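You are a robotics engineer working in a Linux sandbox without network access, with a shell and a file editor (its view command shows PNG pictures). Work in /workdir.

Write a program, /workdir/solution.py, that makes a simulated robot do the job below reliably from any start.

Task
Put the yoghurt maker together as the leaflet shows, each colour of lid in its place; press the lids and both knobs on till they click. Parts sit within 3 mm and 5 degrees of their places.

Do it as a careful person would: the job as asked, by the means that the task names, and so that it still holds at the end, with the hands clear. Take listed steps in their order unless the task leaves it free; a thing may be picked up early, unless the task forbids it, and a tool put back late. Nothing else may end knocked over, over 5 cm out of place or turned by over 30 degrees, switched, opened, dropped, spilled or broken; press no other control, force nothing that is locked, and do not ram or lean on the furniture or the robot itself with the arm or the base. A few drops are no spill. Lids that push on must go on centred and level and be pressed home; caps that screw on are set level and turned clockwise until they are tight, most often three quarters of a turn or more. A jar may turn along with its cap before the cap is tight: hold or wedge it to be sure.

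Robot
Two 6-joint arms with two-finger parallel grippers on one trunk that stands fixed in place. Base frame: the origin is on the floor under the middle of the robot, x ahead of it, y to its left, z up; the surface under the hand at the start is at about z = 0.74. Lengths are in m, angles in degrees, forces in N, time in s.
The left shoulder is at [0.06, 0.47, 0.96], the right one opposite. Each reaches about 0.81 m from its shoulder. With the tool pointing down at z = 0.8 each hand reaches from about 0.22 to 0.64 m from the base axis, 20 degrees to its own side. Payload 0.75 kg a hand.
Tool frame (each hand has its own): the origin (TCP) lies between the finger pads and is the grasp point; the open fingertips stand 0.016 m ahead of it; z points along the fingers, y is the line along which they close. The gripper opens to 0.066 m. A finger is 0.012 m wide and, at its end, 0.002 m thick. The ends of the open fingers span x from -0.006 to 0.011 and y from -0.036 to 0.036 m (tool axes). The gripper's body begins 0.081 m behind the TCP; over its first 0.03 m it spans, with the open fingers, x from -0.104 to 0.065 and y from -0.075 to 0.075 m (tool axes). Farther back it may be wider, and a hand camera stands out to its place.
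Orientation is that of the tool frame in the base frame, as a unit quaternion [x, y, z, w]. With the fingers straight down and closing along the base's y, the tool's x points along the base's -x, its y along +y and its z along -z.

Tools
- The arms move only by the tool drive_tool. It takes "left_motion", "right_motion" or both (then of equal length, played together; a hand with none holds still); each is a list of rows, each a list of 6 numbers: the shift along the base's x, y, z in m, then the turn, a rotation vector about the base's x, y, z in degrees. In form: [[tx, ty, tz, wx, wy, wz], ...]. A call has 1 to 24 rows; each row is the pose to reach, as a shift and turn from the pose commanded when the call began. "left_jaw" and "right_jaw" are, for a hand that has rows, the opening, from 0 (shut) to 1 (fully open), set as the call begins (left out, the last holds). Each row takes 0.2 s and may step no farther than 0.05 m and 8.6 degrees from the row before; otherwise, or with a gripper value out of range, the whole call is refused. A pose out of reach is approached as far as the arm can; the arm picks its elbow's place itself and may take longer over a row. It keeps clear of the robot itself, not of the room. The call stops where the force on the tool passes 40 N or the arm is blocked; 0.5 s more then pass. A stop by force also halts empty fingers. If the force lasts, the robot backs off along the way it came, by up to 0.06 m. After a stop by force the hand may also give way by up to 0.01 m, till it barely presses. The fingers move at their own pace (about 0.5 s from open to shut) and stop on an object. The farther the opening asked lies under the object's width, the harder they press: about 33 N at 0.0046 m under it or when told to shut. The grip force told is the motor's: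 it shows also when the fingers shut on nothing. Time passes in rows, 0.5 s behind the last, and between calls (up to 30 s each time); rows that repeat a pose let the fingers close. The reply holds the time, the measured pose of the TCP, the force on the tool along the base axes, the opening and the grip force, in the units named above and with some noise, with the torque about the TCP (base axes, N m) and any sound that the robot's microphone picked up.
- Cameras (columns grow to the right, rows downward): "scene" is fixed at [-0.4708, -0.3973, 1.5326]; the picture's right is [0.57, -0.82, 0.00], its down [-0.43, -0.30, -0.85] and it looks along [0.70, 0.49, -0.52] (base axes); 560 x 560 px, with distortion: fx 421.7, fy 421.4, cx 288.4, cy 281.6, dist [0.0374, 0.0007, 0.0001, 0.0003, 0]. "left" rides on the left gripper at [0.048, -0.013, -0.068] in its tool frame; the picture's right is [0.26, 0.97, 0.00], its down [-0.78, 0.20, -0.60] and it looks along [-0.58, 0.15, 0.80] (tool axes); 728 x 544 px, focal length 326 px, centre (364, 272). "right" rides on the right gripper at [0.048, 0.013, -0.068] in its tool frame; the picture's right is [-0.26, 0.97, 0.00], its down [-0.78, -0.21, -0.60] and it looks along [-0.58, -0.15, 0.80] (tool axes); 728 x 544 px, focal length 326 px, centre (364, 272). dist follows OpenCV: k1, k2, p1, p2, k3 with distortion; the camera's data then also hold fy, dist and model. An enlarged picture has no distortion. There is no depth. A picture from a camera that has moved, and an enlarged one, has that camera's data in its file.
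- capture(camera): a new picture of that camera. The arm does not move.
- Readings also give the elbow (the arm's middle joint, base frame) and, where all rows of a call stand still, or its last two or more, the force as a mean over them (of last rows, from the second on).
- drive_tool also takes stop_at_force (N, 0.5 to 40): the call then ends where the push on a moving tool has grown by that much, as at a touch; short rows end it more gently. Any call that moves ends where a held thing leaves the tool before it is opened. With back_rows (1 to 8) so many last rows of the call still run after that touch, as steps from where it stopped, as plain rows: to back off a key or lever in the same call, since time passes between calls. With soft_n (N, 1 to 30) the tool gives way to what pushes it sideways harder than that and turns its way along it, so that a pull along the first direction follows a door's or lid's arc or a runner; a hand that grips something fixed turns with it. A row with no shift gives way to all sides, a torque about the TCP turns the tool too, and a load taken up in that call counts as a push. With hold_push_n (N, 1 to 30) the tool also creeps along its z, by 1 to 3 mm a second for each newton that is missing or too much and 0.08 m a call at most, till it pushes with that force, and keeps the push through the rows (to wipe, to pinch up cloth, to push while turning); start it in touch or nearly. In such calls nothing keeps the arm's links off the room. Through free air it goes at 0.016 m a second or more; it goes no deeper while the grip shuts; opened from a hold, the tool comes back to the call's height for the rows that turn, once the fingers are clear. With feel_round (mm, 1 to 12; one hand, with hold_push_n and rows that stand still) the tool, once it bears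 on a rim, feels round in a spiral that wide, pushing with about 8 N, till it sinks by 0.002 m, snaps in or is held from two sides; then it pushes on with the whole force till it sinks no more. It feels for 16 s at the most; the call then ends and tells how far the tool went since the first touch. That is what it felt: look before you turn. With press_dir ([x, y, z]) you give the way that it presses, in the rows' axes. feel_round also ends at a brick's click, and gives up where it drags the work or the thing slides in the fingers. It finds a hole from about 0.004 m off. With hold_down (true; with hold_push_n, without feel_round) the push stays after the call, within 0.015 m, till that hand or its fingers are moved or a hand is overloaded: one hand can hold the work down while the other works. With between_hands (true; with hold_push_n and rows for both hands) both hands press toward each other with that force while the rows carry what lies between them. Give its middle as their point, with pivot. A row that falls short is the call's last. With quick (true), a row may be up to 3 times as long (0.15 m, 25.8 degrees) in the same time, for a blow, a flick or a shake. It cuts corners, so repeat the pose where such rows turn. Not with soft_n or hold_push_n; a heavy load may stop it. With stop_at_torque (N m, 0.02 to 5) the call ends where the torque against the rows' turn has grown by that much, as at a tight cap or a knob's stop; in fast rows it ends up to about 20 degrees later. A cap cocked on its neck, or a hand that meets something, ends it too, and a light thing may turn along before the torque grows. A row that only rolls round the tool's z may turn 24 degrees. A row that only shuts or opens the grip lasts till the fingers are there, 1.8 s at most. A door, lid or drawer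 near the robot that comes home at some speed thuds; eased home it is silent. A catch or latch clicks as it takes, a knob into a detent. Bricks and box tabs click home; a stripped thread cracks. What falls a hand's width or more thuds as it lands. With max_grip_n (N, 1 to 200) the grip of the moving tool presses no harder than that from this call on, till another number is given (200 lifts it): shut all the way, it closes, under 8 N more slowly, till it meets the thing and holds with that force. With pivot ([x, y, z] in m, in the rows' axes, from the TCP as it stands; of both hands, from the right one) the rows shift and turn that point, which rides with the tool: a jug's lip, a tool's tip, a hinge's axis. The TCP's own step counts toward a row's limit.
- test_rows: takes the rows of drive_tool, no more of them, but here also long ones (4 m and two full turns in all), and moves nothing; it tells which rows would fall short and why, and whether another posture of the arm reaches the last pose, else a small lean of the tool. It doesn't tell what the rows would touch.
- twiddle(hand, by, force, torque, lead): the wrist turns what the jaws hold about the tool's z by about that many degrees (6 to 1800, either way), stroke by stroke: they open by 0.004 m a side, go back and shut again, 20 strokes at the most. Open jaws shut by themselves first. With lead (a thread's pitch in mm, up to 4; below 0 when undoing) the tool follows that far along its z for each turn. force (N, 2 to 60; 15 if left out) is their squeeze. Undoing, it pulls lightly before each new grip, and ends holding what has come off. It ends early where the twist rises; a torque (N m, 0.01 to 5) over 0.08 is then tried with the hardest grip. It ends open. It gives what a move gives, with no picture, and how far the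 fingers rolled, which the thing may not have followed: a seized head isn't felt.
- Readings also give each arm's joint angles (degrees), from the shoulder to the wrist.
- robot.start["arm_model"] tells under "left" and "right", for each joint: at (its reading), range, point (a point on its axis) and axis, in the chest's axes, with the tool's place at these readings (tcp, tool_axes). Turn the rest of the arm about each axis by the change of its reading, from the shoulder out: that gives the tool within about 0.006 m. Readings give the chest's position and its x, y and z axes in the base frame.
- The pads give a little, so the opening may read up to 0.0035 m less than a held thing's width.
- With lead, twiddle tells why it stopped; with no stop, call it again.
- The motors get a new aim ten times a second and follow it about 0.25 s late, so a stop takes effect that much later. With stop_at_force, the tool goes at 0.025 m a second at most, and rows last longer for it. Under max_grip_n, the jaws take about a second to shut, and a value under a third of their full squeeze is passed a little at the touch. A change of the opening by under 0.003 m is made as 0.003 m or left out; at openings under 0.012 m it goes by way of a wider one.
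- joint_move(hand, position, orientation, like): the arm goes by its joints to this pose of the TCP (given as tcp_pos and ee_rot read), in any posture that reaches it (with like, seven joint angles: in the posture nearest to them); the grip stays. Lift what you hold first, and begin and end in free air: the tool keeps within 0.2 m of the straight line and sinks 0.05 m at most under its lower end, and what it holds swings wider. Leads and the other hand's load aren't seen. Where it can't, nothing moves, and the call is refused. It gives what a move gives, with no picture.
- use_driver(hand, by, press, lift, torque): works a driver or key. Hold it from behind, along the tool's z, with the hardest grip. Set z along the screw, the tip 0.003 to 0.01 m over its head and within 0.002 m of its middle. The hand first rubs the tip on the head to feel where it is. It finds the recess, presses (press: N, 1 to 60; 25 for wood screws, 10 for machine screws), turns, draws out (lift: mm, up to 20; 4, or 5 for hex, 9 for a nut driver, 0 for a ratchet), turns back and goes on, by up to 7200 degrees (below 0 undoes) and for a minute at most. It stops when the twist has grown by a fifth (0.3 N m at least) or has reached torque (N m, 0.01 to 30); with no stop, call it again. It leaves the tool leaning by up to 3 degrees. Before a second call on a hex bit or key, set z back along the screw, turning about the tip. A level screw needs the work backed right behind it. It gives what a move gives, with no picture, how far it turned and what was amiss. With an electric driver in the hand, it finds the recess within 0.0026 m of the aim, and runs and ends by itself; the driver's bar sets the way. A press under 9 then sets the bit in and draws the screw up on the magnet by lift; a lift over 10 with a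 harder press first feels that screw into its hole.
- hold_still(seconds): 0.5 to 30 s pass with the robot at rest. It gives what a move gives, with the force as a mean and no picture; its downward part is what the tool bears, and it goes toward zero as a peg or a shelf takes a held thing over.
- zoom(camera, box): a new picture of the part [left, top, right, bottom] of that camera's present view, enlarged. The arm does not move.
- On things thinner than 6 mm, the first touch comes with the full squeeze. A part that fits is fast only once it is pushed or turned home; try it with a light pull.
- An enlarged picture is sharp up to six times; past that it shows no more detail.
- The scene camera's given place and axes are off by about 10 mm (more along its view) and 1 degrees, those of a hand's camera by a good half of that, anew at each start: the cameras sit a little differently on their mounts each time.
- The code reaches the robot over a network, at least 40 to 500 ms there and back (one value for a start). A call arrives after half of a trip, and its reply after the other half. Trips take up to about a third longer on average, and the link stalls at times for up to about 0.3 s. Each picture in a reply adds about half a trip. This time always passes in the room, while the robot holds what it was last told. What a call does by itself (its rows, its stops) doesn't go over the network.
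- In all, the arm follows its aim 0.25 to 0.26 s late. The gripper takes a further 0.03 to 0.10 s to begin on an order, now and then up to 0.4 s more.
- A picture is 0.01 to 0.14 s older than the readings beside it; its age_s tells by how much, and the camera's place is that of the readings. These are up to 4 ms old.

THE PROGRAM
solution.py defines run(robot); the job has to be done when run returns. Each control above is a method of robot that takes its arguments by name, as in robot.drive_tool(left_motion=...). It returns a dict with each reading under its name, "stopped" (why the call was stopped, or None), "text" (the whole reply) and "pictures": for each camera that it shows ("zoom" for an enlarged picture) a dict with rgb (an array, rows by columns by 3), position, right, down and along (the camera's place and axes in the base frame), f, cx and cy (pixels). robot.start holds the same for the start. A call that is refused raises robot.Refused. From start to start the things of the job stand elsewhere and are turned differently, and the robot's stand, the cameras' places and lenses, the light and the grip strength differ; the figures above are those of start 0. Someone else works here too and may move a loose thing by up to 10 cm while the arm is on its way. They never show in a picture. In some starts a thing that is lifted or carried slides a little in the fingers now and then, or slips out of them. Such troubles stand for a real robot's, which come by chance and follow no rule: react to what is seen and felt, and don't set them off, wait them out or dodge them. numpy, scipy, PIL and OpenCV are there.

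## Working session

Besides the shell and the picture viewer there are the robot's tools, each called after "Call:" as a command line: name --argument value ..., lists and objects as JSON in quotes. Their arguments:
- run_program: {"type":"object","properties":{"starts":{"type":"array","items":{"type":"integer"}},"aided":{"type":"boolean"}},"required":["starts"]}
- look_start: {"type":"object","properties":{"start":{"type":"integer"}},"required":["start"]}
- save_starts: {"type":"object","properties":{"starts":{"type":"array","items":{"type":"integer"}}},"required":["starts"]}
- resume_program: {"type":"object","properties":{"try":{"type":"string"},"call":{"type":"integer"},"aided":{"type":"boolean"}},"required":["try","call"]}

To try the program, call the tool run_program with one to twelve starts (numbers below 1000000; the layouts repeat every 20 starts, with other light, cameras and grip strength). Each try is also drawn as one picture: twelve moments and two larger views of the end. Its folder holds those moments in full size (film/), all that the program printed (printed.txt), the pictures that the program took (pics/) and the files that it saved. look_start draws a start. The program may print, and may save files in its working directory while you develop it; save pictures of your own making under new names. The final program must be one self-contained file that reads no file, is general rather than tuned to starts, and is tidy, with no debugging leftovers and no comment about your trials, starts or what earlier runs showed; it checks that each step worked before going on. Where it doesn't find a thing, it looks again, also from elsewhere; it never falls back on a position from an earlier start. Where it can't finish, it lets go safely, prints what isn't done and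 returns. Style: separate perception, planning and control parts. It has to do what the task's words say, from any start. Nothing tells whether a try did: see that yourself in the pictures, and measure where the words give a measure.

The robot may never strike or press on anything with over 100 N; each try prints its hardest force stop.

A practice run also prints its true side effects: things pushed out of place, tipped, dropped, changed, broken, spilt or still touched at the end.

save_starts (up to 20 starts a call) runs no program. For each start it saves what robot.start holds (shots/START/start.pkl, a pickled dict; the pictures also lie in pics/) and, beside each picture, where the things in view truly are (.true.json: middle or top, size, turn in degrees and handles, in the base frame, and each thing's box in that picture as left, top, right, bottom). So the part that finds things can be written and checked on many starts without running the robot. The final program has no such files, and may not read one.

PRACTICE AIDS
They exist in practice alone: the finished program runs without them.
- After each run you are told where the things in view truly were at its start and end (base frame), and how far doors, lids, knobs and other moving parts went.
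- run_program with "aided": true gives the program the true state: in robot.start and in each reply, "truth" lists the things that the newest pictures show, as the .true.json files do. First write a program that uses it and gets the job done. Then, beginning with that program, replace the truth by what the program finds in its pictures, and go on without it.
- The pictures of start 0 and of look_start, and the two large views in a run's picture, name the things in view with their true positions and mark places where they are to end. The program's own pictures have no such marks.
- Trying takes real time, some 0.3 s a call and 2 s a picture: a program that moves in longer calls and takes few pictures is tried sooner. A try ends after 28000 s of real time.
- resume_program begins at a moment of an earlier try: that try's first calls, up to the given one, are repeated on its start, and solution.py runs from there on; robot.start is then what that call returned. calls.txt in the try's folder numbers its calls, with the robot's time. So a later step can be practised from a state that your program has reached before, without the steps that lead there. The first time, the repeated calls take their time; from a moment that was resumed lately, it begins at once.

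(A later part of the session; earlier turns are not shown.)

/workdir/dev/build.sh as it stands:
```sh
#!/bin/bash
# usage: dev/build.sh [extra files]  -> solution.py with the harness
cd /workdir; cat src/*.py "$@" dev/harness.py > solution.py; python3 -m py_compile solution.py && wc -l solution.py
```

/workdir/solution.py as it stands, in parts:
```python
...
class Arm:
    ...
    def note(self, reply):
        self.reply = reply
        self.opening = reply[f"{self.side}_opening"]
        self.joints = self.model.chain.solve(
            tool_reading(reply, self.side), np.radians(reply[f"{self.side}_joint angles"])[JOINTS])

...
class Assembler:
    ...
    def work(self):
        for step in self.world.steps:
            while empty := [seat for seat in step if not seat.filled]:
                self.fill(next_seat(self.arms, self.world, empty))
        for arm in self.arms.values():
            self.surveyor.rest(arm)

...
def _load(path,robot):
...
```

Call:
run_program --starts '[0]' --aided true

```text
start 0: the program ran to its end; ended at 102 s after 58 calls; force stops 0; side effects: none; picture: runs/012_start0/film.png
truly, at the start (base frame, m): yoghurt maker middle [0.461, 0.069, 0.768], turned -89.0 degrees; stoneware jar middle [0.54, -0.24, 0.777], turned 180.0 degrees; stoneware jar middle [0.54, -0.31, 0.777], turned 180.0 degrees; stoneware jar middle [0.47, -0.24, 0.777], turned 180.0 degrees; stoneware jar middle [0.47, -0.31, 0.777], turned 180.0 degrees; stoneware jar middle [0.54, -0.17, 0.777], turned 180.0 degrees; stoneware jar middle [0.47, -0.17, 0.777], turned 180.0 degrees; stoneware jar middle [0.696, -0.214, 0.771], turned -126.0 degrees; yoghurt maker dome middle [0.475, 0.343, 0.775], turned -169.0 degrees; jar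 lid middle [0.4, -0.24, 0.752], turned 180.0 degrees; jar lid middle [0.33, -0.17, 0.752], turned 180.0 degrees; jar lid middle [0.4, -0.31, 0.752], turned 180.0 degrees; jar lid middle [0.33, -0.24, 0.752], turned 180.0 degrees; jar lid middle [0.4, -0.1, 0.752], turned 180.0 degrees; jar lid middle [0.4, -0.17, 0.752], turned 180.0 degrees; jar lid middle [0.33, -0.31, 0.752], turned 180.0 degrees
truly, at the end (base frame, m): yoghurt maker middle [0.461, 0.069, 0.768], turned -89.0 degrees; stoneware jar middle [0.54, -0.24, 0.777], turned 180.0 degrees; stoneware jar middle [0.54, -0.31, 0.777], turned 180.0 degrees; stoneware jar middle [0.47, -0.24, 0.777], turned 180.0 degrees; stoneware jar middle [0.47, -0.31, 0.777], turned 180.0 degrees; stoneware jar middle [0.54, -0.17, 0.777], turned 180.0 degrees; stoneware jar middle [0.47, -0.17, 0.777], turned 180.0 degrees; stoneware jar middle [0.696, -0.214, 0.771], turned -126.0 degrees; yoghurt maker dome middle [0.475, 0.343, 0.775], turned -169.0 degrees; jar lid middle [0.4, -0.24, 0.752], turned 180.0 degrees; jar lid middle [0.33, -0.17, 0.752], turned 180.0 degrees; jar lid middle [0.4, -0.31, 0.752], turned 180.0 degrees; jar lid middle [0.33, -0.24, 0.752], turned 180.0 degrees; jar lid middle [0.4, -0.1, 0.752], turned 180.0 degrees; jar lid middle [0.4, -0.17, 0.752], turned 180.0 degrees; jar lid middle [0.33, -0.31, 0.752], turned 180.0 degrees
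Traceback (most recent call last):
  File "solution.py", line 1653, in run
    try:_run(_Spy(robot))
        ~~~~^^^^^^^^^^^^^
  File "solution.py", line 1617, in run
    Assembler(robot).assemble()
    ~~~~~~~~~~~~~~~~~~~~~~~~~^^
  File "solution.py", line 1477, in assemble
    self.surveyor.survey()
    ~~~~~~~~~~~~~~~~~~~~^^
  File "solution.py", line 1400, in survey
    world.spots = bare_spots(views, world.base, feet)
                  ~~~~~~~~~~^^^^^^^^^^^^^^^^^^^^^^^^^
  File "solution.py", line 855, in bare_spots
    outline = cv2.convexHull(np.array(feet, np.float32)[:, :2])
cv2.error: OpenCV(4.12.0) /io/opencv/modules/imgproc/src/convhull.cpp:143: error: (-215:Assertion failed) total >= 0 && (depth == CV_32F || depth == CV_32S) in function 'convexHull'
```

```bash
cd /workdir; grep -v 'sight ' $(ls -d runs/* | tail -1)/log.txt | cut -c1-260 | head -150
```

```text
[   4    9.8] find_base (0.7639751552795031, 984, array([0.48158219, 0.0724151 , 0.73939295]))
[  35   66.9] leaflet 0.78 334 [629.49  83.89 740.88] -0.57
[  58  101.5] part dome knob green [ 470.01 -100.87  745.75] 0.83
[  58  101.5] part dome clear [475.04 343.04 737.39] 0.81
[  58  101.5] part jar terracotta [ 469.61 -310.4   746.67] 0.75
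[  58  101.5] part lid white [ 399.37 -240.43  747.44] 0.73
[  58  101.5] part jar terracotta [ 469.86 -241.    746.31] 0.71
[  58  101.5] part lid blue [ 399.64 -310.13  746.49] 0.70
[  58  101.5] part lid yellow [ 399.85 -170.39  747.13] 0.70
[  58  101.5] part jar terracotta [ 470.04 -170.89  745.84] 0.69
[  58  101.5] part lid red [399.89 -99.95 746.55] 0.69
[  58  101.5] part timer knob black [ 329.61 -100.94  745.17] 0.68
[  58  101.5] part jar terracotta [ 539.7  -310.92  745.5 ] 0.61
[  58  101.5] part jar terracotta [ 539.96 -171.41  744.89] 0.60
[  58  101.5] part lid yellow [ 329.5  -240.25  747.09] 0.60
[  58  101.5] part lid blue [ 329.27 -310.64  747.22] 0.57
[  58  101.5] part jar terracotta [ 539.39 -240.68  745.92] 0.54
[  58  101.5] part jar terracotta [ 692.97 -214.13  741.46] 0.50
[  58  101.5] part lid red [ 329.78 -170.86  746.43] 0.49
[  58  101.5] Traceback (most recent call last):
  File "solution.py", line 1653, in run
    try:_run(_Spy(robot))
        ~~~~^^^^^^^^^^^^^
  File "solution.py", line 1617, in run
    Assembler(robot).assemble()
    ~~~~~~~~~~~~~~~~~~~~~~~~~^^
  File "solution.py", line 1477, in assemble
    self.surveyor.survey()
    ~~~~~~~~~~~~~~~~~~~~^^
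  File "solution.py", line 1400, in survey
    world.spots = bare_spots(views, world.base, feet)
                  ~~~~~~~~~~^^^^^^^^^^^^^^^^^^^^^^^^^
  File "solution.py", line 855, in bare_spots
    outline = cv2.convexHull(np.array(feet, np.float32)[:, :2])
cv2.error: OpenCV(4.12.0) /io/opencv/modules/imgproc/src/convhull.cpp:143: error: (-215:Assertion failed) total >= 0 && (depth == CV_32F || depth == CV_32S) in function 'convexHull'


[  58  101.5] real 120.68 cpu 31.84
```

```bash
cd /workdir && sed -i 's/cv2.convexHull(np.array(feet, np.float32)\[:, :2\])/cv2.convexHull(np.array([foot[:2] for foot in feet], np.float32))/' src/33_find_parts.py && cat > dev/resume.sh <<'EOF'
#!/bin/bash
# usage: dev/resume.sh RUN CALL [extra] -> solution.py that goes on from the saved state (then resume_program try=RUN call=CALL)
cd /workdir; python3 - "$1" "$2" > /tmp/resume.py <<'PY'
import sys,glob,base64
d=glob.glob(f'runs/{sys.argv[1]}*')[0];b=open(f'{d}/state_{sys.argv[2]}.pkl','rb').read()
print(f'''
def run(robot):
    import base64
    A=_load(base64.b64decode({base64.b64encode(b)!r}),robot)
    for arm in A.arms.values():arm.note(robot.start)
    A.work()
''')
PY
dev/build.sh /tmp/resume.py "${@:3}"
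EOF
chmod +x dev/resume.sh
dev/build.sh
```

```text
1682 solution.py
```

Call:
run_program --starts '[0]' --aided true

```text
start 0: the program ran to its end; ended at 990 s after 587 calls; force stops 0; side effects: none; picture: runs/013_start0/film.png
truly, at the start (base frame, m): yoghurt maker middle [0.461, 0.069, 0.768], turned -89.0 degrees; stoneware jar middle [0.54, -0.24, 0.777], turned 180.0 degrees; stoneware jar middle [0.54, -0.31, 0.777], turned 180.0 degrees; stoneware jar middle [0.47, -0.24, 0.777], turned 180.0 degrees; stoneware jar middle [0.47, -0.31, 0.777], turned 180.0 degrees; stoneware jar middle [0.54, -0.17, 0.777], turned 180.0 degrees; stoneware jar middle [0.47, -0.17, 0.777], turned 180.0 degrees; stoneware jar middle [0.696, -0.214, 0.771], turned -126.0 degrees; yoghurt maker dome middle [0.475, 0.343, 0.775], turned -169.0 degrees; jar lid middle [0.4, -0.24, 0.752], turned 180.0 degrees; jar lid middle [0.33, -0.17, 0.752], turned 180.0 degrees; jar lid middle [0.4, -0.31, 0.752], turned 180.0 degrees; jar lid middle [0.33, -0.24, 0.752], turned 180.0 degrees; jar lid middle [0.4, -0.1, 0.752], turned 180.0 degrees; jar lid middle [0.4, -0.17, 0.752], turned 180.0 degrees; jar lid middle [0.33, -0.31, 0.752], turned 180.0 degrees
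truly, at the end (base frame, m): yoghurt maker middle [0.462, 0.069, 0.768], turned -89.0 degrees; stoneware jar middle [0.483, 0.135, 0.801], turned -121.0 degrees; stoneware jar middle [0.428, 0.037, 0.801], turned -150.0 degrees; stoneware jar middle [0.539, 0.104, 0.801], turned -129.0 degrees; stoneware jar middle [0.485, 0.005, 0.801], turned -160.0 degrees; stoneware jar middle [0.484, 0.07, 0.801], turned -134.0 degrees; stoneware jar middle [0.54, 0.039, 0.801], turned -147.0 degrees; stoneware jar middle [0.427, 0.102, 0.801], turned -83.0 degrees; yoghurt maker dome middle [0.485, 0.068, 0.823], turned 164.0 degrees; jar lid middle [0.485, 0.07, 0.83], turned -124.0 degrees; jar lid middle [0.483, 0.135, 0.828], turned -143.0 degrees; jar lid middle [0.455, 0.055, 0.805], turned 106.0 degrees; jar lid middle [0.427, 0.102, 0.828], turned -135.0 degrees; jar lid middle [0.485, 0.005, 0.83], turned 173.0 degrees; jar lid middle [0.539, 0.104, 0.828], turned -141.0 degrees; jar lid middle [0.54, 0.039, 0.83], turned -155.0 degrees
solution.py:1493: RuntimeWarning: invalid value encountered in arccos
  dbg('=====',seat.name,arm.side,'tilt',float(np.arccos(-leg.take[2,2])/DEG),'from',leg.part.foot/MM,'spot',leg.spot)
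```

```bash
cd /workdir; grep -v 'sight \| part ' $(ls -d runs/* | tail -1)/log.txt | cut -c1-260 | head -130
```

```text
[   4    9.8] find_base (0.7660728117738187, 989, array([0.48134983, 0.07226354, 0.73949433]))
[  35   67.5] leaflet 0.71 307 [629.34  82.85 740.98] -0.36
[  58  102.8] spots 128
[  58  102.8] ===== timer knob right tilt 12.00 from [ 329.7  -101.29  744.75] spot None
[  61  119.8] sighted 0.78 113 [1.32 0.9  0.85] 745.60 black
[  62  122.6] down True [ 0.42 -2.31 -1.48]
[  64  124.2] settled True [-0.9   0.22  0.37]
[  65  125.2] gripped 27.00 33.20 [ 5.23  1.21 20.4 ]
[  68  129.1] held 0.62 64 [ 0.35 -0.27  3.07  0.14  1.23 -0.  ] 26.70
[  68  129.1] base 0.71 547 [ 0.29 -0.18  0.11 -0.07 -0.03  0.09]
[  70  132.5] low [-1.32 -1.48  8.15]
[  75  136.4] settled True [-0.17 -0.76 12.94] 0.08
[  76  138.0] lowered True [1.02 1.76 6.47] 0.66 [1.7 2.3 4.2]
[  77  140.6]    >> drive_tool None ['heard: snap']
[  77  140.6] pressed [ 4.42  4.07 -6.32] 1.89 [ -8.7 -16.4  28.8]
[  81  144.6] base 0.70 1025 [ 0.38  0.33 -0.34 -0.02 -0.06 -0.62]
[  81  144.6] seated 0.85 22 [-0.46  0.07 -0.16] 1.08
[  81  144.6] ===== jar 7 right tilt 0.00 from [ 470.19 -171.14  746.19] spot [ 0.33 -0.1   0.75]
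[  83  148.6] sighted 0.82 286 [0.19 0.99 0.12] 746.31 terracotta
[  84  152.3] down True [ -5.97   0.67 -10.31]
[  87  154.8] settled True [ 0.17 -1.28  0.98]
[  88  156.3] gripped 44.80 33.30 [ 3.59  0.04 51.21]
[  91  160.1] held 0.84 305 [ 0.44 -0.1  -0.37  0.03  0.47 -0.  ] 44.80
[  93  163.4]    >> drive_tool stopped in row 5 (right hand): the force on the tool changed by as much as was asked; the commanded pose now lies on the row's line, as far along as the tool got ["stopped in row 5 (right hand): the force on the tool changed by a
[  93  163.4] put False [-3.38 -3.02  1.82] [ 0.1  1.9 -3.2]
[  95  165.4] ===== jar 7 left tilt 20.00 from [ 327.64 -103.41  745.6 ] spot None
[  98  174.0] sighted 0.84 235 [-0.7  -0.82  0.92] 746.52 terracotta
[  99  177.4] down True [1.76 0.41 1.06]
[ 104  181.3] settled True [0.17 0.85 1.15]
[ 105  182.8] gripped 44.80 32.50 [19.12 -1.15 49.67]
[ 108  187.2] held 0.80 204 [-1.34  0.19  0.12 -0.23 -0.34  0.  ] 44.80
[ 108  187.2] base 0.87 782 [-0.18  0.06 -0.21  0.   -0.01 -0.04]
[ 110  191.2] low [-0.55 -0.14 13.55]
[ 113  193.6] settled True [ 0.53 -0.32 14.15] 0.12
[ 114  195.5]    >> drive_tool stopped in row 4 (left hand): the force on the tool changed by as much as was asked; the commanded pose now lies on the row's line, as far along as the tool got ["stopped in row 4 (left hand): the force on the tool changed by as 
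[ 114  195.5] lowered False [-0.62  0.59  8.74] 0.16 [-4.1  4.2 -1.6]
[ 115  198.3] pressed [ 0.64 -1.42 -0.54] 0.49 [-0.6  0.5  9.5]
[ 119  202.7] base 0.84 1120 [-0.07  0.08 -0.    0.   -0.03 -0.03]
[ 119  202.7] seated 0.79 133 [-0.81 -0.25  0.05] 0.32
[ 119  202.7] ===== jar 6 right tilt 20.00 from [ 469.7  -310.77  746.57] spot None
[ 122  210.0] sighted 0.76 254 [0.12 1.01 0.7 ] 747.27 terracotta
[ 123  213.6] down True [-5.08 -1.94 -3.29]
[ 125  215.3] settled True [0.93 0.78 0.93]
[ 126  216.8] gripped 45.10 32.60 [16.38  0.19 50.29]
[ 129  221.8] held 0.72 223 [-0.95  0.04  0.54 -0.52  0.06 -0.  ] 45.10
[ 129  221.8] base 0.76 361 [ 0.09 -0.1  -0.68 -0.02  0.04  0.12]
[ 131  225.1] low [-1.52 -0.83 12.62]
[ 139  231.7] settled False [ 1.01  0.17 17.42] 0.39
[ 140  233.7] lowered True [0.8  0.25 1.04] 0.34 [-2.4 -2.1  2.2]
[ 144  237.5] base 0.60 756 [-0.08 -0.17  0.06 -0.01  0.07  0.  ]
[ 144  237.5] seated 0.76 161 [ 0.41  0.17 -0.32] 0.11
[ 144  237.5] ===== jar 2 right tilt nan from [ 469.94 -241.32  746.16] spot [ 0.33 -0.1   0.75]
[ 146  241.9] sighted 0.82 271 [0.32 1.46 0.73] 746.89 terracotta
[ 147  245.7] down True [1.43 0.49 1.89]
[ 148  246.5] settled True [ 0.26 -0.13  0.78]
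[ 149  248.0] gripped 45.10 33.40 [ 3.19  0.09 51.21]
[ 152  252.4] held 0.81 289 [-0.65 -0.16  0.21  0.05  0.18  0.  ] 45.10
[ 154  256.2]    >> drive_tool stopped in row 6 (right hand): the force on the tool changed by as much as was asked; the commanded pose now lies on the row's line, as far along as the tool got ["stopped in row 6 (right hand): the force on the tool changed by a
[ 154  256.2] put False [-0.35 -0.32  0.17] [2.5 4.2 2.3]
[ 156  258.5] ===== jar 2 left tilt 20.00 from [ 330.68 -100.71  745.6 ] spot None
[ 159  266.8] sighted 0.84 234 [-0.69 -0.6   0.73] 746.33 terracotta
[ 160  270.3] down True [ 0.34 -0.07  1.27]
[ 161  271.1] settled True [0.77 0.14 0.47]
[ 162  272.6] gripped 45.10 32.60 [18.4   0.84 50.77]
[ 165  277.4] held 0.78 201 [-1.18  0.36  0.14 -0.12 -0.06 -0.  ] 45.10
[ 165  277.4] base 0.89 696 [ 0.01  0.08 -0.12  0.02  0.   -0.08]
[ 167  281.5] low [ 1.05 -0.2  16.68]
[ 175  287.8] settled False [-1.29  0.08 13.66] 0.24
[ 176  289.8] lowered True [ 0.3  -0.44  1.59] 0.58 [ 0.5 -0.2  2.3]
[ 177  292.4] pressed [ 1.47 -1.26 -0.69] 1.02 [-2.4  0.   6.3]
[ 181  296.8] base 0.85 1118 [ 0.27 -0.02  0.05 -0.01 -0.03 -0.04]
[ 181  296.8] seated 0.82 134 [-0.55  0.16  0.11] 0.22
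[ 181  296.8] ===== jar 1 right tilt 0.00 from [ 540.21 -171.72  744.84] spot [ 0.33 -0.1   0.75]
[ 184  305.1] sighted 0.85 306 [0.06 1.54 1.63] 746.46 terracotta
[ 185  308.5] down True [2.46 1.18 3.73]
[ 189  312.1] settled True [0.61 0.8  0.07]
[ 190  313.5] gripped 43.70 33.00 [ 3.64  0.42 54.13]
[ 193  317.9] held 0.80 274 [-0.98  0.09 -1.   -0.23  0.23 -0.  ] 43.70
[ 195  322.3]    >> drive_tool stopped in row 8 (right hand): the force on the tool changed by as much as was asked; the commanded pose now lies on the row's line, as far along as the tool got ["stopped in row 8 (right hand): the force on the tool changed by a
[ 195  322.3] put False [-0.11 -0.19 -0.47] [-2.8 -3.   0. ]
[ 197  324.7] ===== jar 1 left tilt 20.00 from [ 329.88 -101.5   746.33] spot None
[ 200  332.8] sighted 0.84 236 [-1.11 -0.96 -0.11] 746.22 terracotta
[ 201  336.2] down True [-0.68 -0.51 -0.95]
[ 201  336.2] settled True [-0.68 -0.51 -0.95]
[ 202  337.7] gripped 44.00 33.00 [18.84 -0.46 51.37]
[ 205  342.3] held 0.76 192 [-0.26 -0.17 -0.45  0.19  0.25  0.  ] 44.00
[ 205  342.3] base 0.86 647 [-0.16 -0.1   0.28 -0.02 -0.03 -0.  ]
[ 207  346.2] low [-1.48  0.08 14.74]
[ 213  351.1] settled True [-0.51 -0.14 14.93] 0.05
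[ 214  353.4]    >> drive_tool stopped in row 6 (left hand): the force on the tool changed by as much as was asked; the commanded pose now lies on the row's line, as far along as the tool got ["stopped in row 6 (left hand): the force on the tool changed by as 
[ 214  353.4] lowered False [-1.05  0.64  8.03] 0.11 [-3.   3.1 -1.3]
[ 215  356.0] pressed [ 1.98 -0.96 -0.15] 0.92 [-2.2  2.5 10.8]
[ 219  360.6] base 0.80 1141 [ 0.13  0.01  0.04  0.03 -0.01 -0.02]
[ 219  360.6] seated 0.85 148 [ 0.05 -0.02  0.19] 0.55
[ 219  360.6] ===== jar 5 right tilt 16.00 from [ 539.7  -311.2   745.66] spot None
[ 222  367.7] sighted 0.79 269 [0.59 1.91 1.11] 746.77 terracotta
[ 223  371.2] down True [-1.78 -0.42 -0.2 ]
[ 225  372.8] settled True [0.49 0.18 0.97]
[ 226  374.3] gripped 45.10 33.40 [14.02  0.4  50.88]
[ 229  379.5] held 0.78 249 [ 0.1  -0.05 -0.25 -0.1   0.09  0.  ] 45.10
[ 229  379.5] base 0.72 291 [-0.12 -0.14  0.27 -0.01  0.02  0.09]
[ 231  383.1] low [-1.51  0.57 13.84]
[ 239  389.5] settled False [ 0.74  1.67 17.47] 0.33
[ 240  392.1]    >> drive_tool stopped in row 7 (right hand): the force on the tool changed by as much as was asked; the commanded pose now lies on the row's line, as far along as the tool got ["stopped in row 7 (right hand): the force on the tool changed by a
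[ 240  392.1] lowered False [ 4.51  3.39 11.33] 1.45 [-4.7 -6.4 -0.9]
[ 241  409.9]    >> drive_tool None ['the right tool went since the first touch: [-0.0005, -0.0011, -0.0012]']
[ 241  409.9] felt [ 7.09  6.26 10.36] 3.49 [-3.  -5.   5.5]
[ 245  413.5] base 0.50 761 [-0.13  0.08  0.07 -0.01  0.1   0.02]
[ 245  413.5] seated 0.40 103 [-3.54 -1.19 -0.07] 7.58
[ 245  413.5] ===== jar 3 right tilt nan from [ 539.73 -240.99  745.7 ] spot [ 0.33 -0.1   0.75]
[ 247  418.1] sighted 0.78 272 [0.52 0.93 0.89] 746.59 terracotta
[ 248  421.6] down True [4.41 2.34 5.15]
[ 253  425.8] settled True [-0.11 -0.77 -0.86]
[ 254  426.8] gripped 45.10 33.60 [ 4.27 -1.34 55.18]
[ 257  431.3] held 0.81 291 [-1.27 -0.11 -2.02 -0.02  0.17  0.  ] 45.10
[ 259  435.2]    >> drive_tool stopped in row 7 (right hand): the force on the tool changed by as much as was asked; the commanded pose now lies on the row's line, as far along as the tool got ["stopped in row 7 (right hand): the force on the tool changed by a
[ 259  435.2] put False [-2.9  -1.18 -0.39] [3.7 4.6 1.8]
[ 261  437.6] ===== jar 3 left tilt 20.00 from [ 327.08 -102.49  746.33] spot None
[ 264  445.8] sighted 0.84 235 [-0.75 -0.91  0.15] 746.48 terracotta
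[ 265  449.3] down True [-0.26  1.18  0.61]
[ 265  449.3] settled True [-0.26  1.18  0.61]
[ 266  450.8] gripped 45.10 33.20 [19.06  0.03 50.06]
[ 269  455.6] held 0.81 211 [-0.44  0.05  0.04 -0.09  0.04 -0.  ] 45.10
[ 269  455.6] base 0.71 505 [-0.1   0.19  0.03 -0.   -0.01 -0.08]
[ 271  459.4] low [-1.12  0.88 15.  ]
[ 279  465.6] settled False [ 0.76 -1.02 16.5 ] 0.34
[ 280  467.8] lowered True [ 0.52 -0.01 -0.3 ] 0.56 [-3.4  3.9  4.1]
[ 284  472.2] base 0.68 954 [ 0.41 -0.02  0.05 -0.08 -0.01 -0.01]
[ 284  472.2] seated 0.85 171 [-0.84  0.82  0.12] 0.39
[ 284  472.2] ===== jar 4 right tilt 32.00 from [ 693.27 -214.48  741.34] spot None
```

```bash
cd /workdir && sed -i 's/dbg(.   >>.,name,r.get(.stopped.),extra)/dbg("   >>",name,[l.replace("the force on the tool changed by as much as was asked; the commanded pose now lies on the row\x27s line, as far along as the tool got","touch") for l in extra])/' dev/harness.py; grep -v 'sight \| part \|stopped in row' $(ls -d runs/* | tail -1)/log.txt | cut -c1-200 | sed -n '119,330p' | grep -v 'down\|base 0\| low \|put '
```

```text
[ 279  465.6] settled False [ 0.76 -1.02 16.5 ] 0.34
[ 280  467.8] lowered True [ 0.52 -0.01 -0.3 ] 0.56 [-3.4  3.9  4.1]
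[ 284  472.2] seated 0.85 171 [-0.84  0.82  0.12] 0.39
[ 284  472.2] ===== jar 4 right tilt 32.00 from [ 693.27 -214.48  741.34] spot None
[ 287  480.3] sighted 0.74 214 [ 2.64  1.2  -0.39] 740.94 terracotta
[ 289  484.9] settled True [-0.05 -0.68 -0.01]
[ 290  486.4] gripped 45.10 32.90 [26.83 -0.85 47.46]
[ 293  491.8] held 0.68 201 [-0.28 -0.1  -0.33 -0.11  0.26 -0.  ] 45.10
[ 303  503.2] settled False [ 1.3  -0.79 15.23] 0.52
[ 304  505.4] lowered True [ 0.35 -0.1   1.34] 0.45 [-3.  -3.5  3.1]
[ 308  509.8] seated 0.60 40 [-0.13 -0.02 -1.52] 2.52
[ 308  509.8] ===== blue lid on jar 7 right tilt 0.00 from [ 329.21 -311.14  747.79] spot [ 0.33 -0.1   0.75]
[ 310  515.0] sighted 0.65 154 [ 0.93  0.72 -0.31] 747.48 blue
[ 317  523.1] settled False [-1.97 -1.12 -0.86]
[ 318  524.6] gripped 47.80 33.20 [ 5.04  0.14 19.25]
[ 321  529.0] held 0.86 198 [-0.46 -0.02  0.86 -0.18  0.13  0.  ] 47.80
[ 325  535.4] ===== blue lid on jar 7 left tilt 20.00 from [ 329.41 -102.31  746.33] spot None
[ 328  543.8] sighted 0.93 191 [-1.02 -0.24  0.43] 746.76 blue
[ 329  546.5] settled True [-0.43  0.63 -0.89]
[ 330  548.0] gripped 48.10 33.00 [ 7.89 -0.03 19.44]
[ 333  552.8] held 0.94 148 [-0.72  0.12  0.24 -0.01 -0.11  0.  ] 48.10
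[ 340  560.7] settled True [-0.01 -0.77 14.48] 0.26
[ 341  562.7] lowered True [ 0.5  -0.56  5.49] 0.65 [ 2.7 -1.7  2.5]
[ 342  565.3] pressed [ 12.55 -11.63   0.96] 5.62 [-5.4  6.1 22.7]
[ 346  569.1] seated 0.79 100 [0.17 0.54 0.59] 0.24
[ 346  569.1] ===== red lid on jar 6 right tilt 20.00 from [ 400.11 -100.27  746.33] spot None
[ 349  577.4] sighted 0.87 208 [ 0.47  0.02 -0.23] 746.10 red
[ 350  580.3] settled True [-0.52  0.07 -0.19]
[ 351  581.8] gripped 47.50 33.10 [ 7.84  0.07 18.87]
[ 354  585.5] held 0.92 191 [-0.96  0.04  0.45 -0.53  0.5   0.  ] 47.50
[ 364  595.2] settled False [ 0.79  1.04 17.17] 0.35
[ 365  596.4] lowered False [ 1.14  1.33 16.66] 0.45 [ 0.9  1.1 -0.7]
[ 366  615.3]    >> drive_tool None ['the right tool went since the first touch: [-0.0006, -0.0004, -0.004]']
[ 366  615.3] felt [3.68 3.91 0.1 ] 2.91 [1.2 0.7 9.8]
[ 370  619.1] seated 0.72 112 [-0.08  0.53  0.99] 0.73
[ 370  619.1] ===== yellow lid on jar 2 right tilt 0.00 from [ 399.99 -170.71  746.88] spot [ 0.33 -0.1   0.75]
[ 372  623.6] sighted 0.71 167 [0.42 0.34 0.38] 747.26 yellow
[ 378  630.6] settled True [ 0.29 -1.36  0.05]
[ 379  632.3] gripped 47.50 32.90 [ 4.   -0.41 19.04]
[ 382  635.9] held 0.87 200 [-0.3  -0.19  0.5   0.49  0.41  0.  ] 47.50
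[ 386  642.1] ===== yellow lid on jar 2 left tilt 16.00 from [332.4  -99.52 745.6 ] spot None
[ 389  650.6] sighted 0.88 191 [-1.06 -0.28  0.98] 746.58 yellow
[ 390  653.1] settled True [0.31 1.07 1.08]
[ 391  654.6] gripped 47.00 32.90 [ 7.6   0.02 18.17]
[ 394  659.6] held 0.96 153 [-1.47  0.18 -0.14 -0.24 -0.17  0.  ] 47.00
[ 404  669.7] settled False [ 0.38  0.67 11.21] 0.19
[ 405  671.8] lowered False [-1.49  0.27  1.31] 0.18 [ 3.1 -2.8 -1.5]
[ 406  674.4]    >> drive_tool None ['heard: snap']
[ 406  674.4] pressed [11.11 -8.79  1.06] 4.19 [-2.8  2.2 23.7]
[ 410  678.3] seated 0.78 113 [-0.13  0.37 -0.11] 0.03
[ 410  678.3] ===== white lid on jar 1 right tilt 0.00 from [ 399.52 -240.77  747.3 ] spot [ 0.33 -0.1   0.75]
[ 413  686.2] sighted 0.77 189 [0.83 0.46 0.09] 747.39 white
[ 414  688.7] settled True [ 0.53 -1.27  0.56]
[ 415  690.2] gripped 47.80 32.90 [ 3.16 -1.42 17.53]
[ 418  694.2] held 0.88 200 [-0.42 -0.08  0.53  0.23  0.57  0.  ] 47.80
[ 422  700.7] ===== white lid on jar 1 left tilt 16.00 from [331.41 -99.53 746.58] spot None
[ 425  709.0] sighted 0.91 192 [-1.36 -0.45  0.03] 746.60 white
[ 426  711.6] settled True [-0.86  0.69 -0.4 ]
[ 427  713.1] gripped 47.80 33.10 [ 8.16 -0.74 19.32]
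[ 430  717.6] held 0.93 158 [-1.36  0.09  0.04 -0.12  0.03  0.  ] 47.80
[ 439  726.7] settled True [-0.24 -0.31 13.27] 0.28
[ 440  727.9] lowered False [ 1.43 -0.01 13.26] 0.31 [ 2.1 -1.8 -0.6]
[ 441  746.7]    >> drive_tool None ['the left tool went since the first touch: [0.0033, -0.0014, -0.0005]']
[ 441  746.7] felt [ 6.34 -3.88  1.36] 1.75 [ 2.2 -2.6 11.7]
[ 445  751.1] seated 0.87 139 [0.18 0.51 1.74] 0.10
[ 445  751.1] ===== blue lid on jar 5 right tilt 16.00 from [ 399.82 -310.41  746.5 ] spot None
[ 448  758.1] sighted 0.87 211 [0.24 0.33 0.15] 746.65 blue
[ 452  763.4] settled True [ 0.44 -0.39  0.1 ]
[ 453  764.9] gripped 47.80 32.40 [ 6.44  0.63 19.74]
[ 456  770.0] held 0.86 195 [-0.56 -0.02 -0.42 -0.11  0.22  0.  ] 47.80
[ 458  773.4] settled True [ 0.02  0.27 14.84] 0.08
[ 459  775.2] lowered True [ 2.7   3.04 10.12] 1.56 [ 3.5  4.6 14.1]
[ 460  787.8]    >> drive_tool None ['the right tool went since the first touch: [0.0016, -0.0085, -0.0022]']
[ 460  787.8] felt [ 4.41 -5.3   7.77] 2.30 [ 0.8 -0.1 11.6]
[ 464  791.2] seated 0.31 36 [-0.91 -3.07 -4.53] 1.69
[ 464  791.2] ===== red lid on jar 3 right tilt 0.00 from [ 329.8  -171.11  746.48] spot [ 0.33 -0.1   0.75]
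[ 466  795.5] sighted 0.64 147 [ 0.56 -0.14  0.13] 746.61 red
[ 473  803.5] settled False [-1.58 -0.78 -1.15]
[ 474  805.0] gripped 47.50 32.70 [ 4.25  0.32 19.76]
[ 477  808.4] held 0.85 194 [-0.12 -0.1   0.37  0.18  0.46  0.  ] 47.50
[ 481  814.8] ===== red lid on jar 3 left tilt 16.00 from [328.72 -97.98 746.6 ] spot None
[ 484  823.2] sighted 0.87 181 [-1.25 -0.69 -0.05] 746.56 red
[ 486  826.7] settled True [-1.29  0.75 -0.25]
[ 487  828.2] gripped 47.50 32.80 [ 6.31 -1.29 18.78]
[ 490  833.0] held 0.96 157 [-0.18  0.23 -0.04 -0.17 -0.42 -0.  ] 47.50
[ 492  836.3] settled True [-0.43  0.53 14.05] 0.15
[ 493  838.1] lowered True [1.17 0.26 0.75] 0.42 [-1.2  1.3  6.8]
[ 494  840.7]    >> drive_tool None ['heard: snap']
[ 494  840.7] pressed [ 14.36 -10.7   -2.19] 4.67 [-4.6  3.3 27.2]
[ 498  844.5] seated 0.80 134 [-0.46  0.46 -0.  ] 0.40
[ 498  844.5] ===== yellow lid on jar 4 right tilt 0.00 from [ 329.93 -240.63  746.5 ] spot [ 0.33 -0.1   0.75]
[ 501  852.1] sighted 0.71 173 [0.05 0.05 0.48] 746.98 yellow
[ 503  855.6] settled True [-0.03  0.8   0.55]
[ 504  857.1] gripped 47.50 33.50 [ 2.7   1.15 18.41]
[ 507  861.2] held 0.56 124 [-0.51  0.09  3.87  0.99 -4.   -0.  ] 47.50
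[ 511  867.3] ===== yellow lid on jar 4 left tilt 16.00 from [328.88 -97.43 746.56] spot None
[ 514  875.6] sighted 0.89 189 [-0.77 -0.54  0.16] 746.72 yellow
[ 517  879.7] settled True [0.1  0.46 0.01]
[ 518  881.2] gripped 47.30 33.10 [ 2.41 -0.47 20.31]
[ 521  885.8] held 0.94 153 [ 3.49  0.14 -1.26 -0.3   0.82 -0.  ] 47.30
[ 527  892.3] settled True [-0.58  0.2  12.84] 0.24
[ 528  894.2] lowered True [ 0.05 -0.15  1.35] 0.63 [ 1.4 -0.3  4.2]
[ 529  896.8]    >> drive_tool None ['heard: snap']
[ 529  896.8] pressed [11.4  -9.16  0.95] 4.70 [-7.7  9.9 28.7]
[ 533  900.8] seated 0.80 144 [-0.42  0.49  0.17] 0.34
[ 533  900.8] ===== dome left tilt 8.00 from [475.44 342.9  737.55] spot None
[ 535  904.7] sighted 0.69 236 [0.39 0.16 0.13] 737.68 clear
[ 542  912.1] settled False [0.74 1.77 0.34]
[ 543  913.1] gripped 7.00 32.60 [12.26  0.65 77.66]
[ 546  917.7] held 0.60 120 [-1.03  0.52  0.56 -0.39 -0.73  0.  ] 7.00
[ 549  922.0] settled True [ 0.1  -0.08 10.66] 0.01
[ 550  924.2] lowered False [ 1.72  0.58 -2.34] 0.11 [ 5.8 -6.4  1.8]
[ 554  928.2] seated 0.85 162 [ 1.19  1.3  -1.98] 0.63
[ 554  928.2] ===== dome knob right tilt 4.00 from [ 470.16 -101.18  745.82] spot [ 0.33 -0.1   0.75]
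[ 557  937.2] sighted 0.88 145 [-0.48  0.99  0.84] 746.66 green
[ 560  941.5] settled True [-0.48  0.24  0.48]
[ 561  942.5] gripped 30.50 33.00 [ 2.93 -0.59 25.45]
[ 564  946.6] held 0.82 126 [ 0.92 -0.08  0.36  0.08  0.56  0.  ] 30.50
[ 568  953.0] ===== dome knob left tilt 20.00 from [ 326.08 -100.86  746.72] spot None
[ 571  961.3] sighted 0.93 136 [-4.53 -1.44 -0.2 ] 746.52 green
[ 573  965.0] settled True [0.47 0.48 0.76]
[ 574  966.5] gripped 30.20 33.00 [ 8.42  1.63 25.89]
[ 577  971.5] held 0.92 97 [-0.84  0.11 -0.42  0.23 -0.01 -0.  ] 30.20
[ 579  975.5] settled True [-0.4   0.49 12.82] 0.31
[ 580  977.6] lowered False [ 1.53 -0.79  0.65] 0.66 [-1.1  0.5  0.3]
[ 581  980.1]    >> drive_tool None ['heard: snap']
[ 581  980.1] pressed [ 5.16 -4.47 -2.62] 3.01 [-13.9  12.1  28.1]
[ 585  984.8] seated 0.90 104 [ 1.67 -1.45 -0.31] 0.10
[ 587  989.7] real 1061.58 cpu 79.25
```

View /workdir/runs/013_start0/film.png

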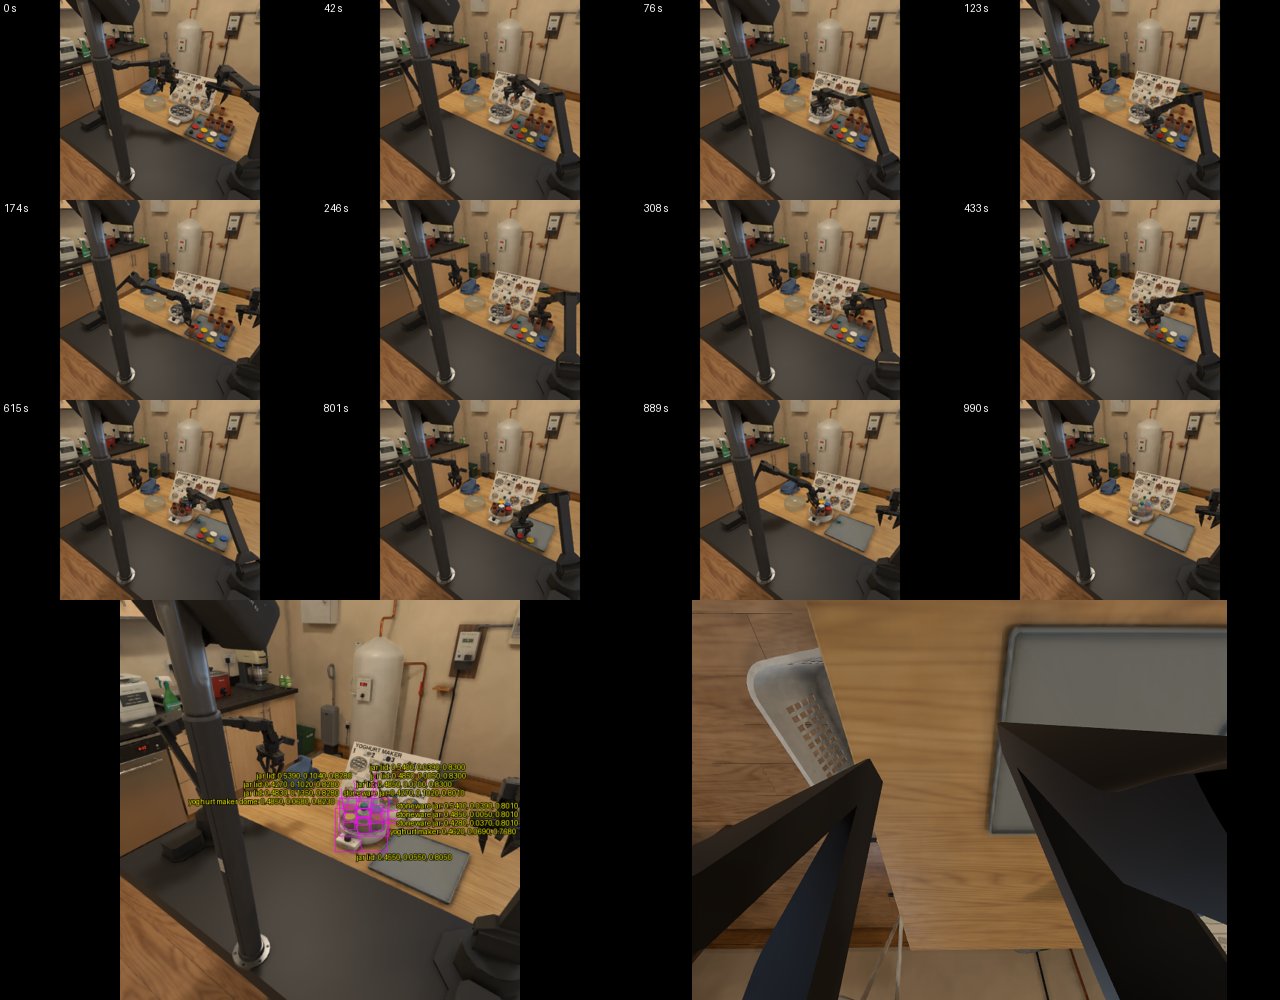

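```bash
cd /workdir; wc -l src/*.py dev/*; ls runs
```

```text
    9 src/00_head.py
   96 src/10_geometry.py
   86 src/20_shapes.py
  127 src/22_parts.py
  121 src/25_model.py
  204 src/30_fit.py
  118 src/32_find.py
   98 src/33_find_parts.py
   82 src/35_calibration.py
  101 src/40_world.py
  173 src/45_plan.py
   96 src/60_arm.py
  144 src/70_survey.py
  162 src/80_job.py
    3 dev/build.sh
   65 dev/harness.py
   14 dev/resume.sh
 1699 total
002_start0
003_start0
004_start0
005_start1
006_start8
007_start8
008_start0
009_start0
010_start3
011_start1
011_start10
011_start14
011_start3
011_start8
012_start0
013_start0
```

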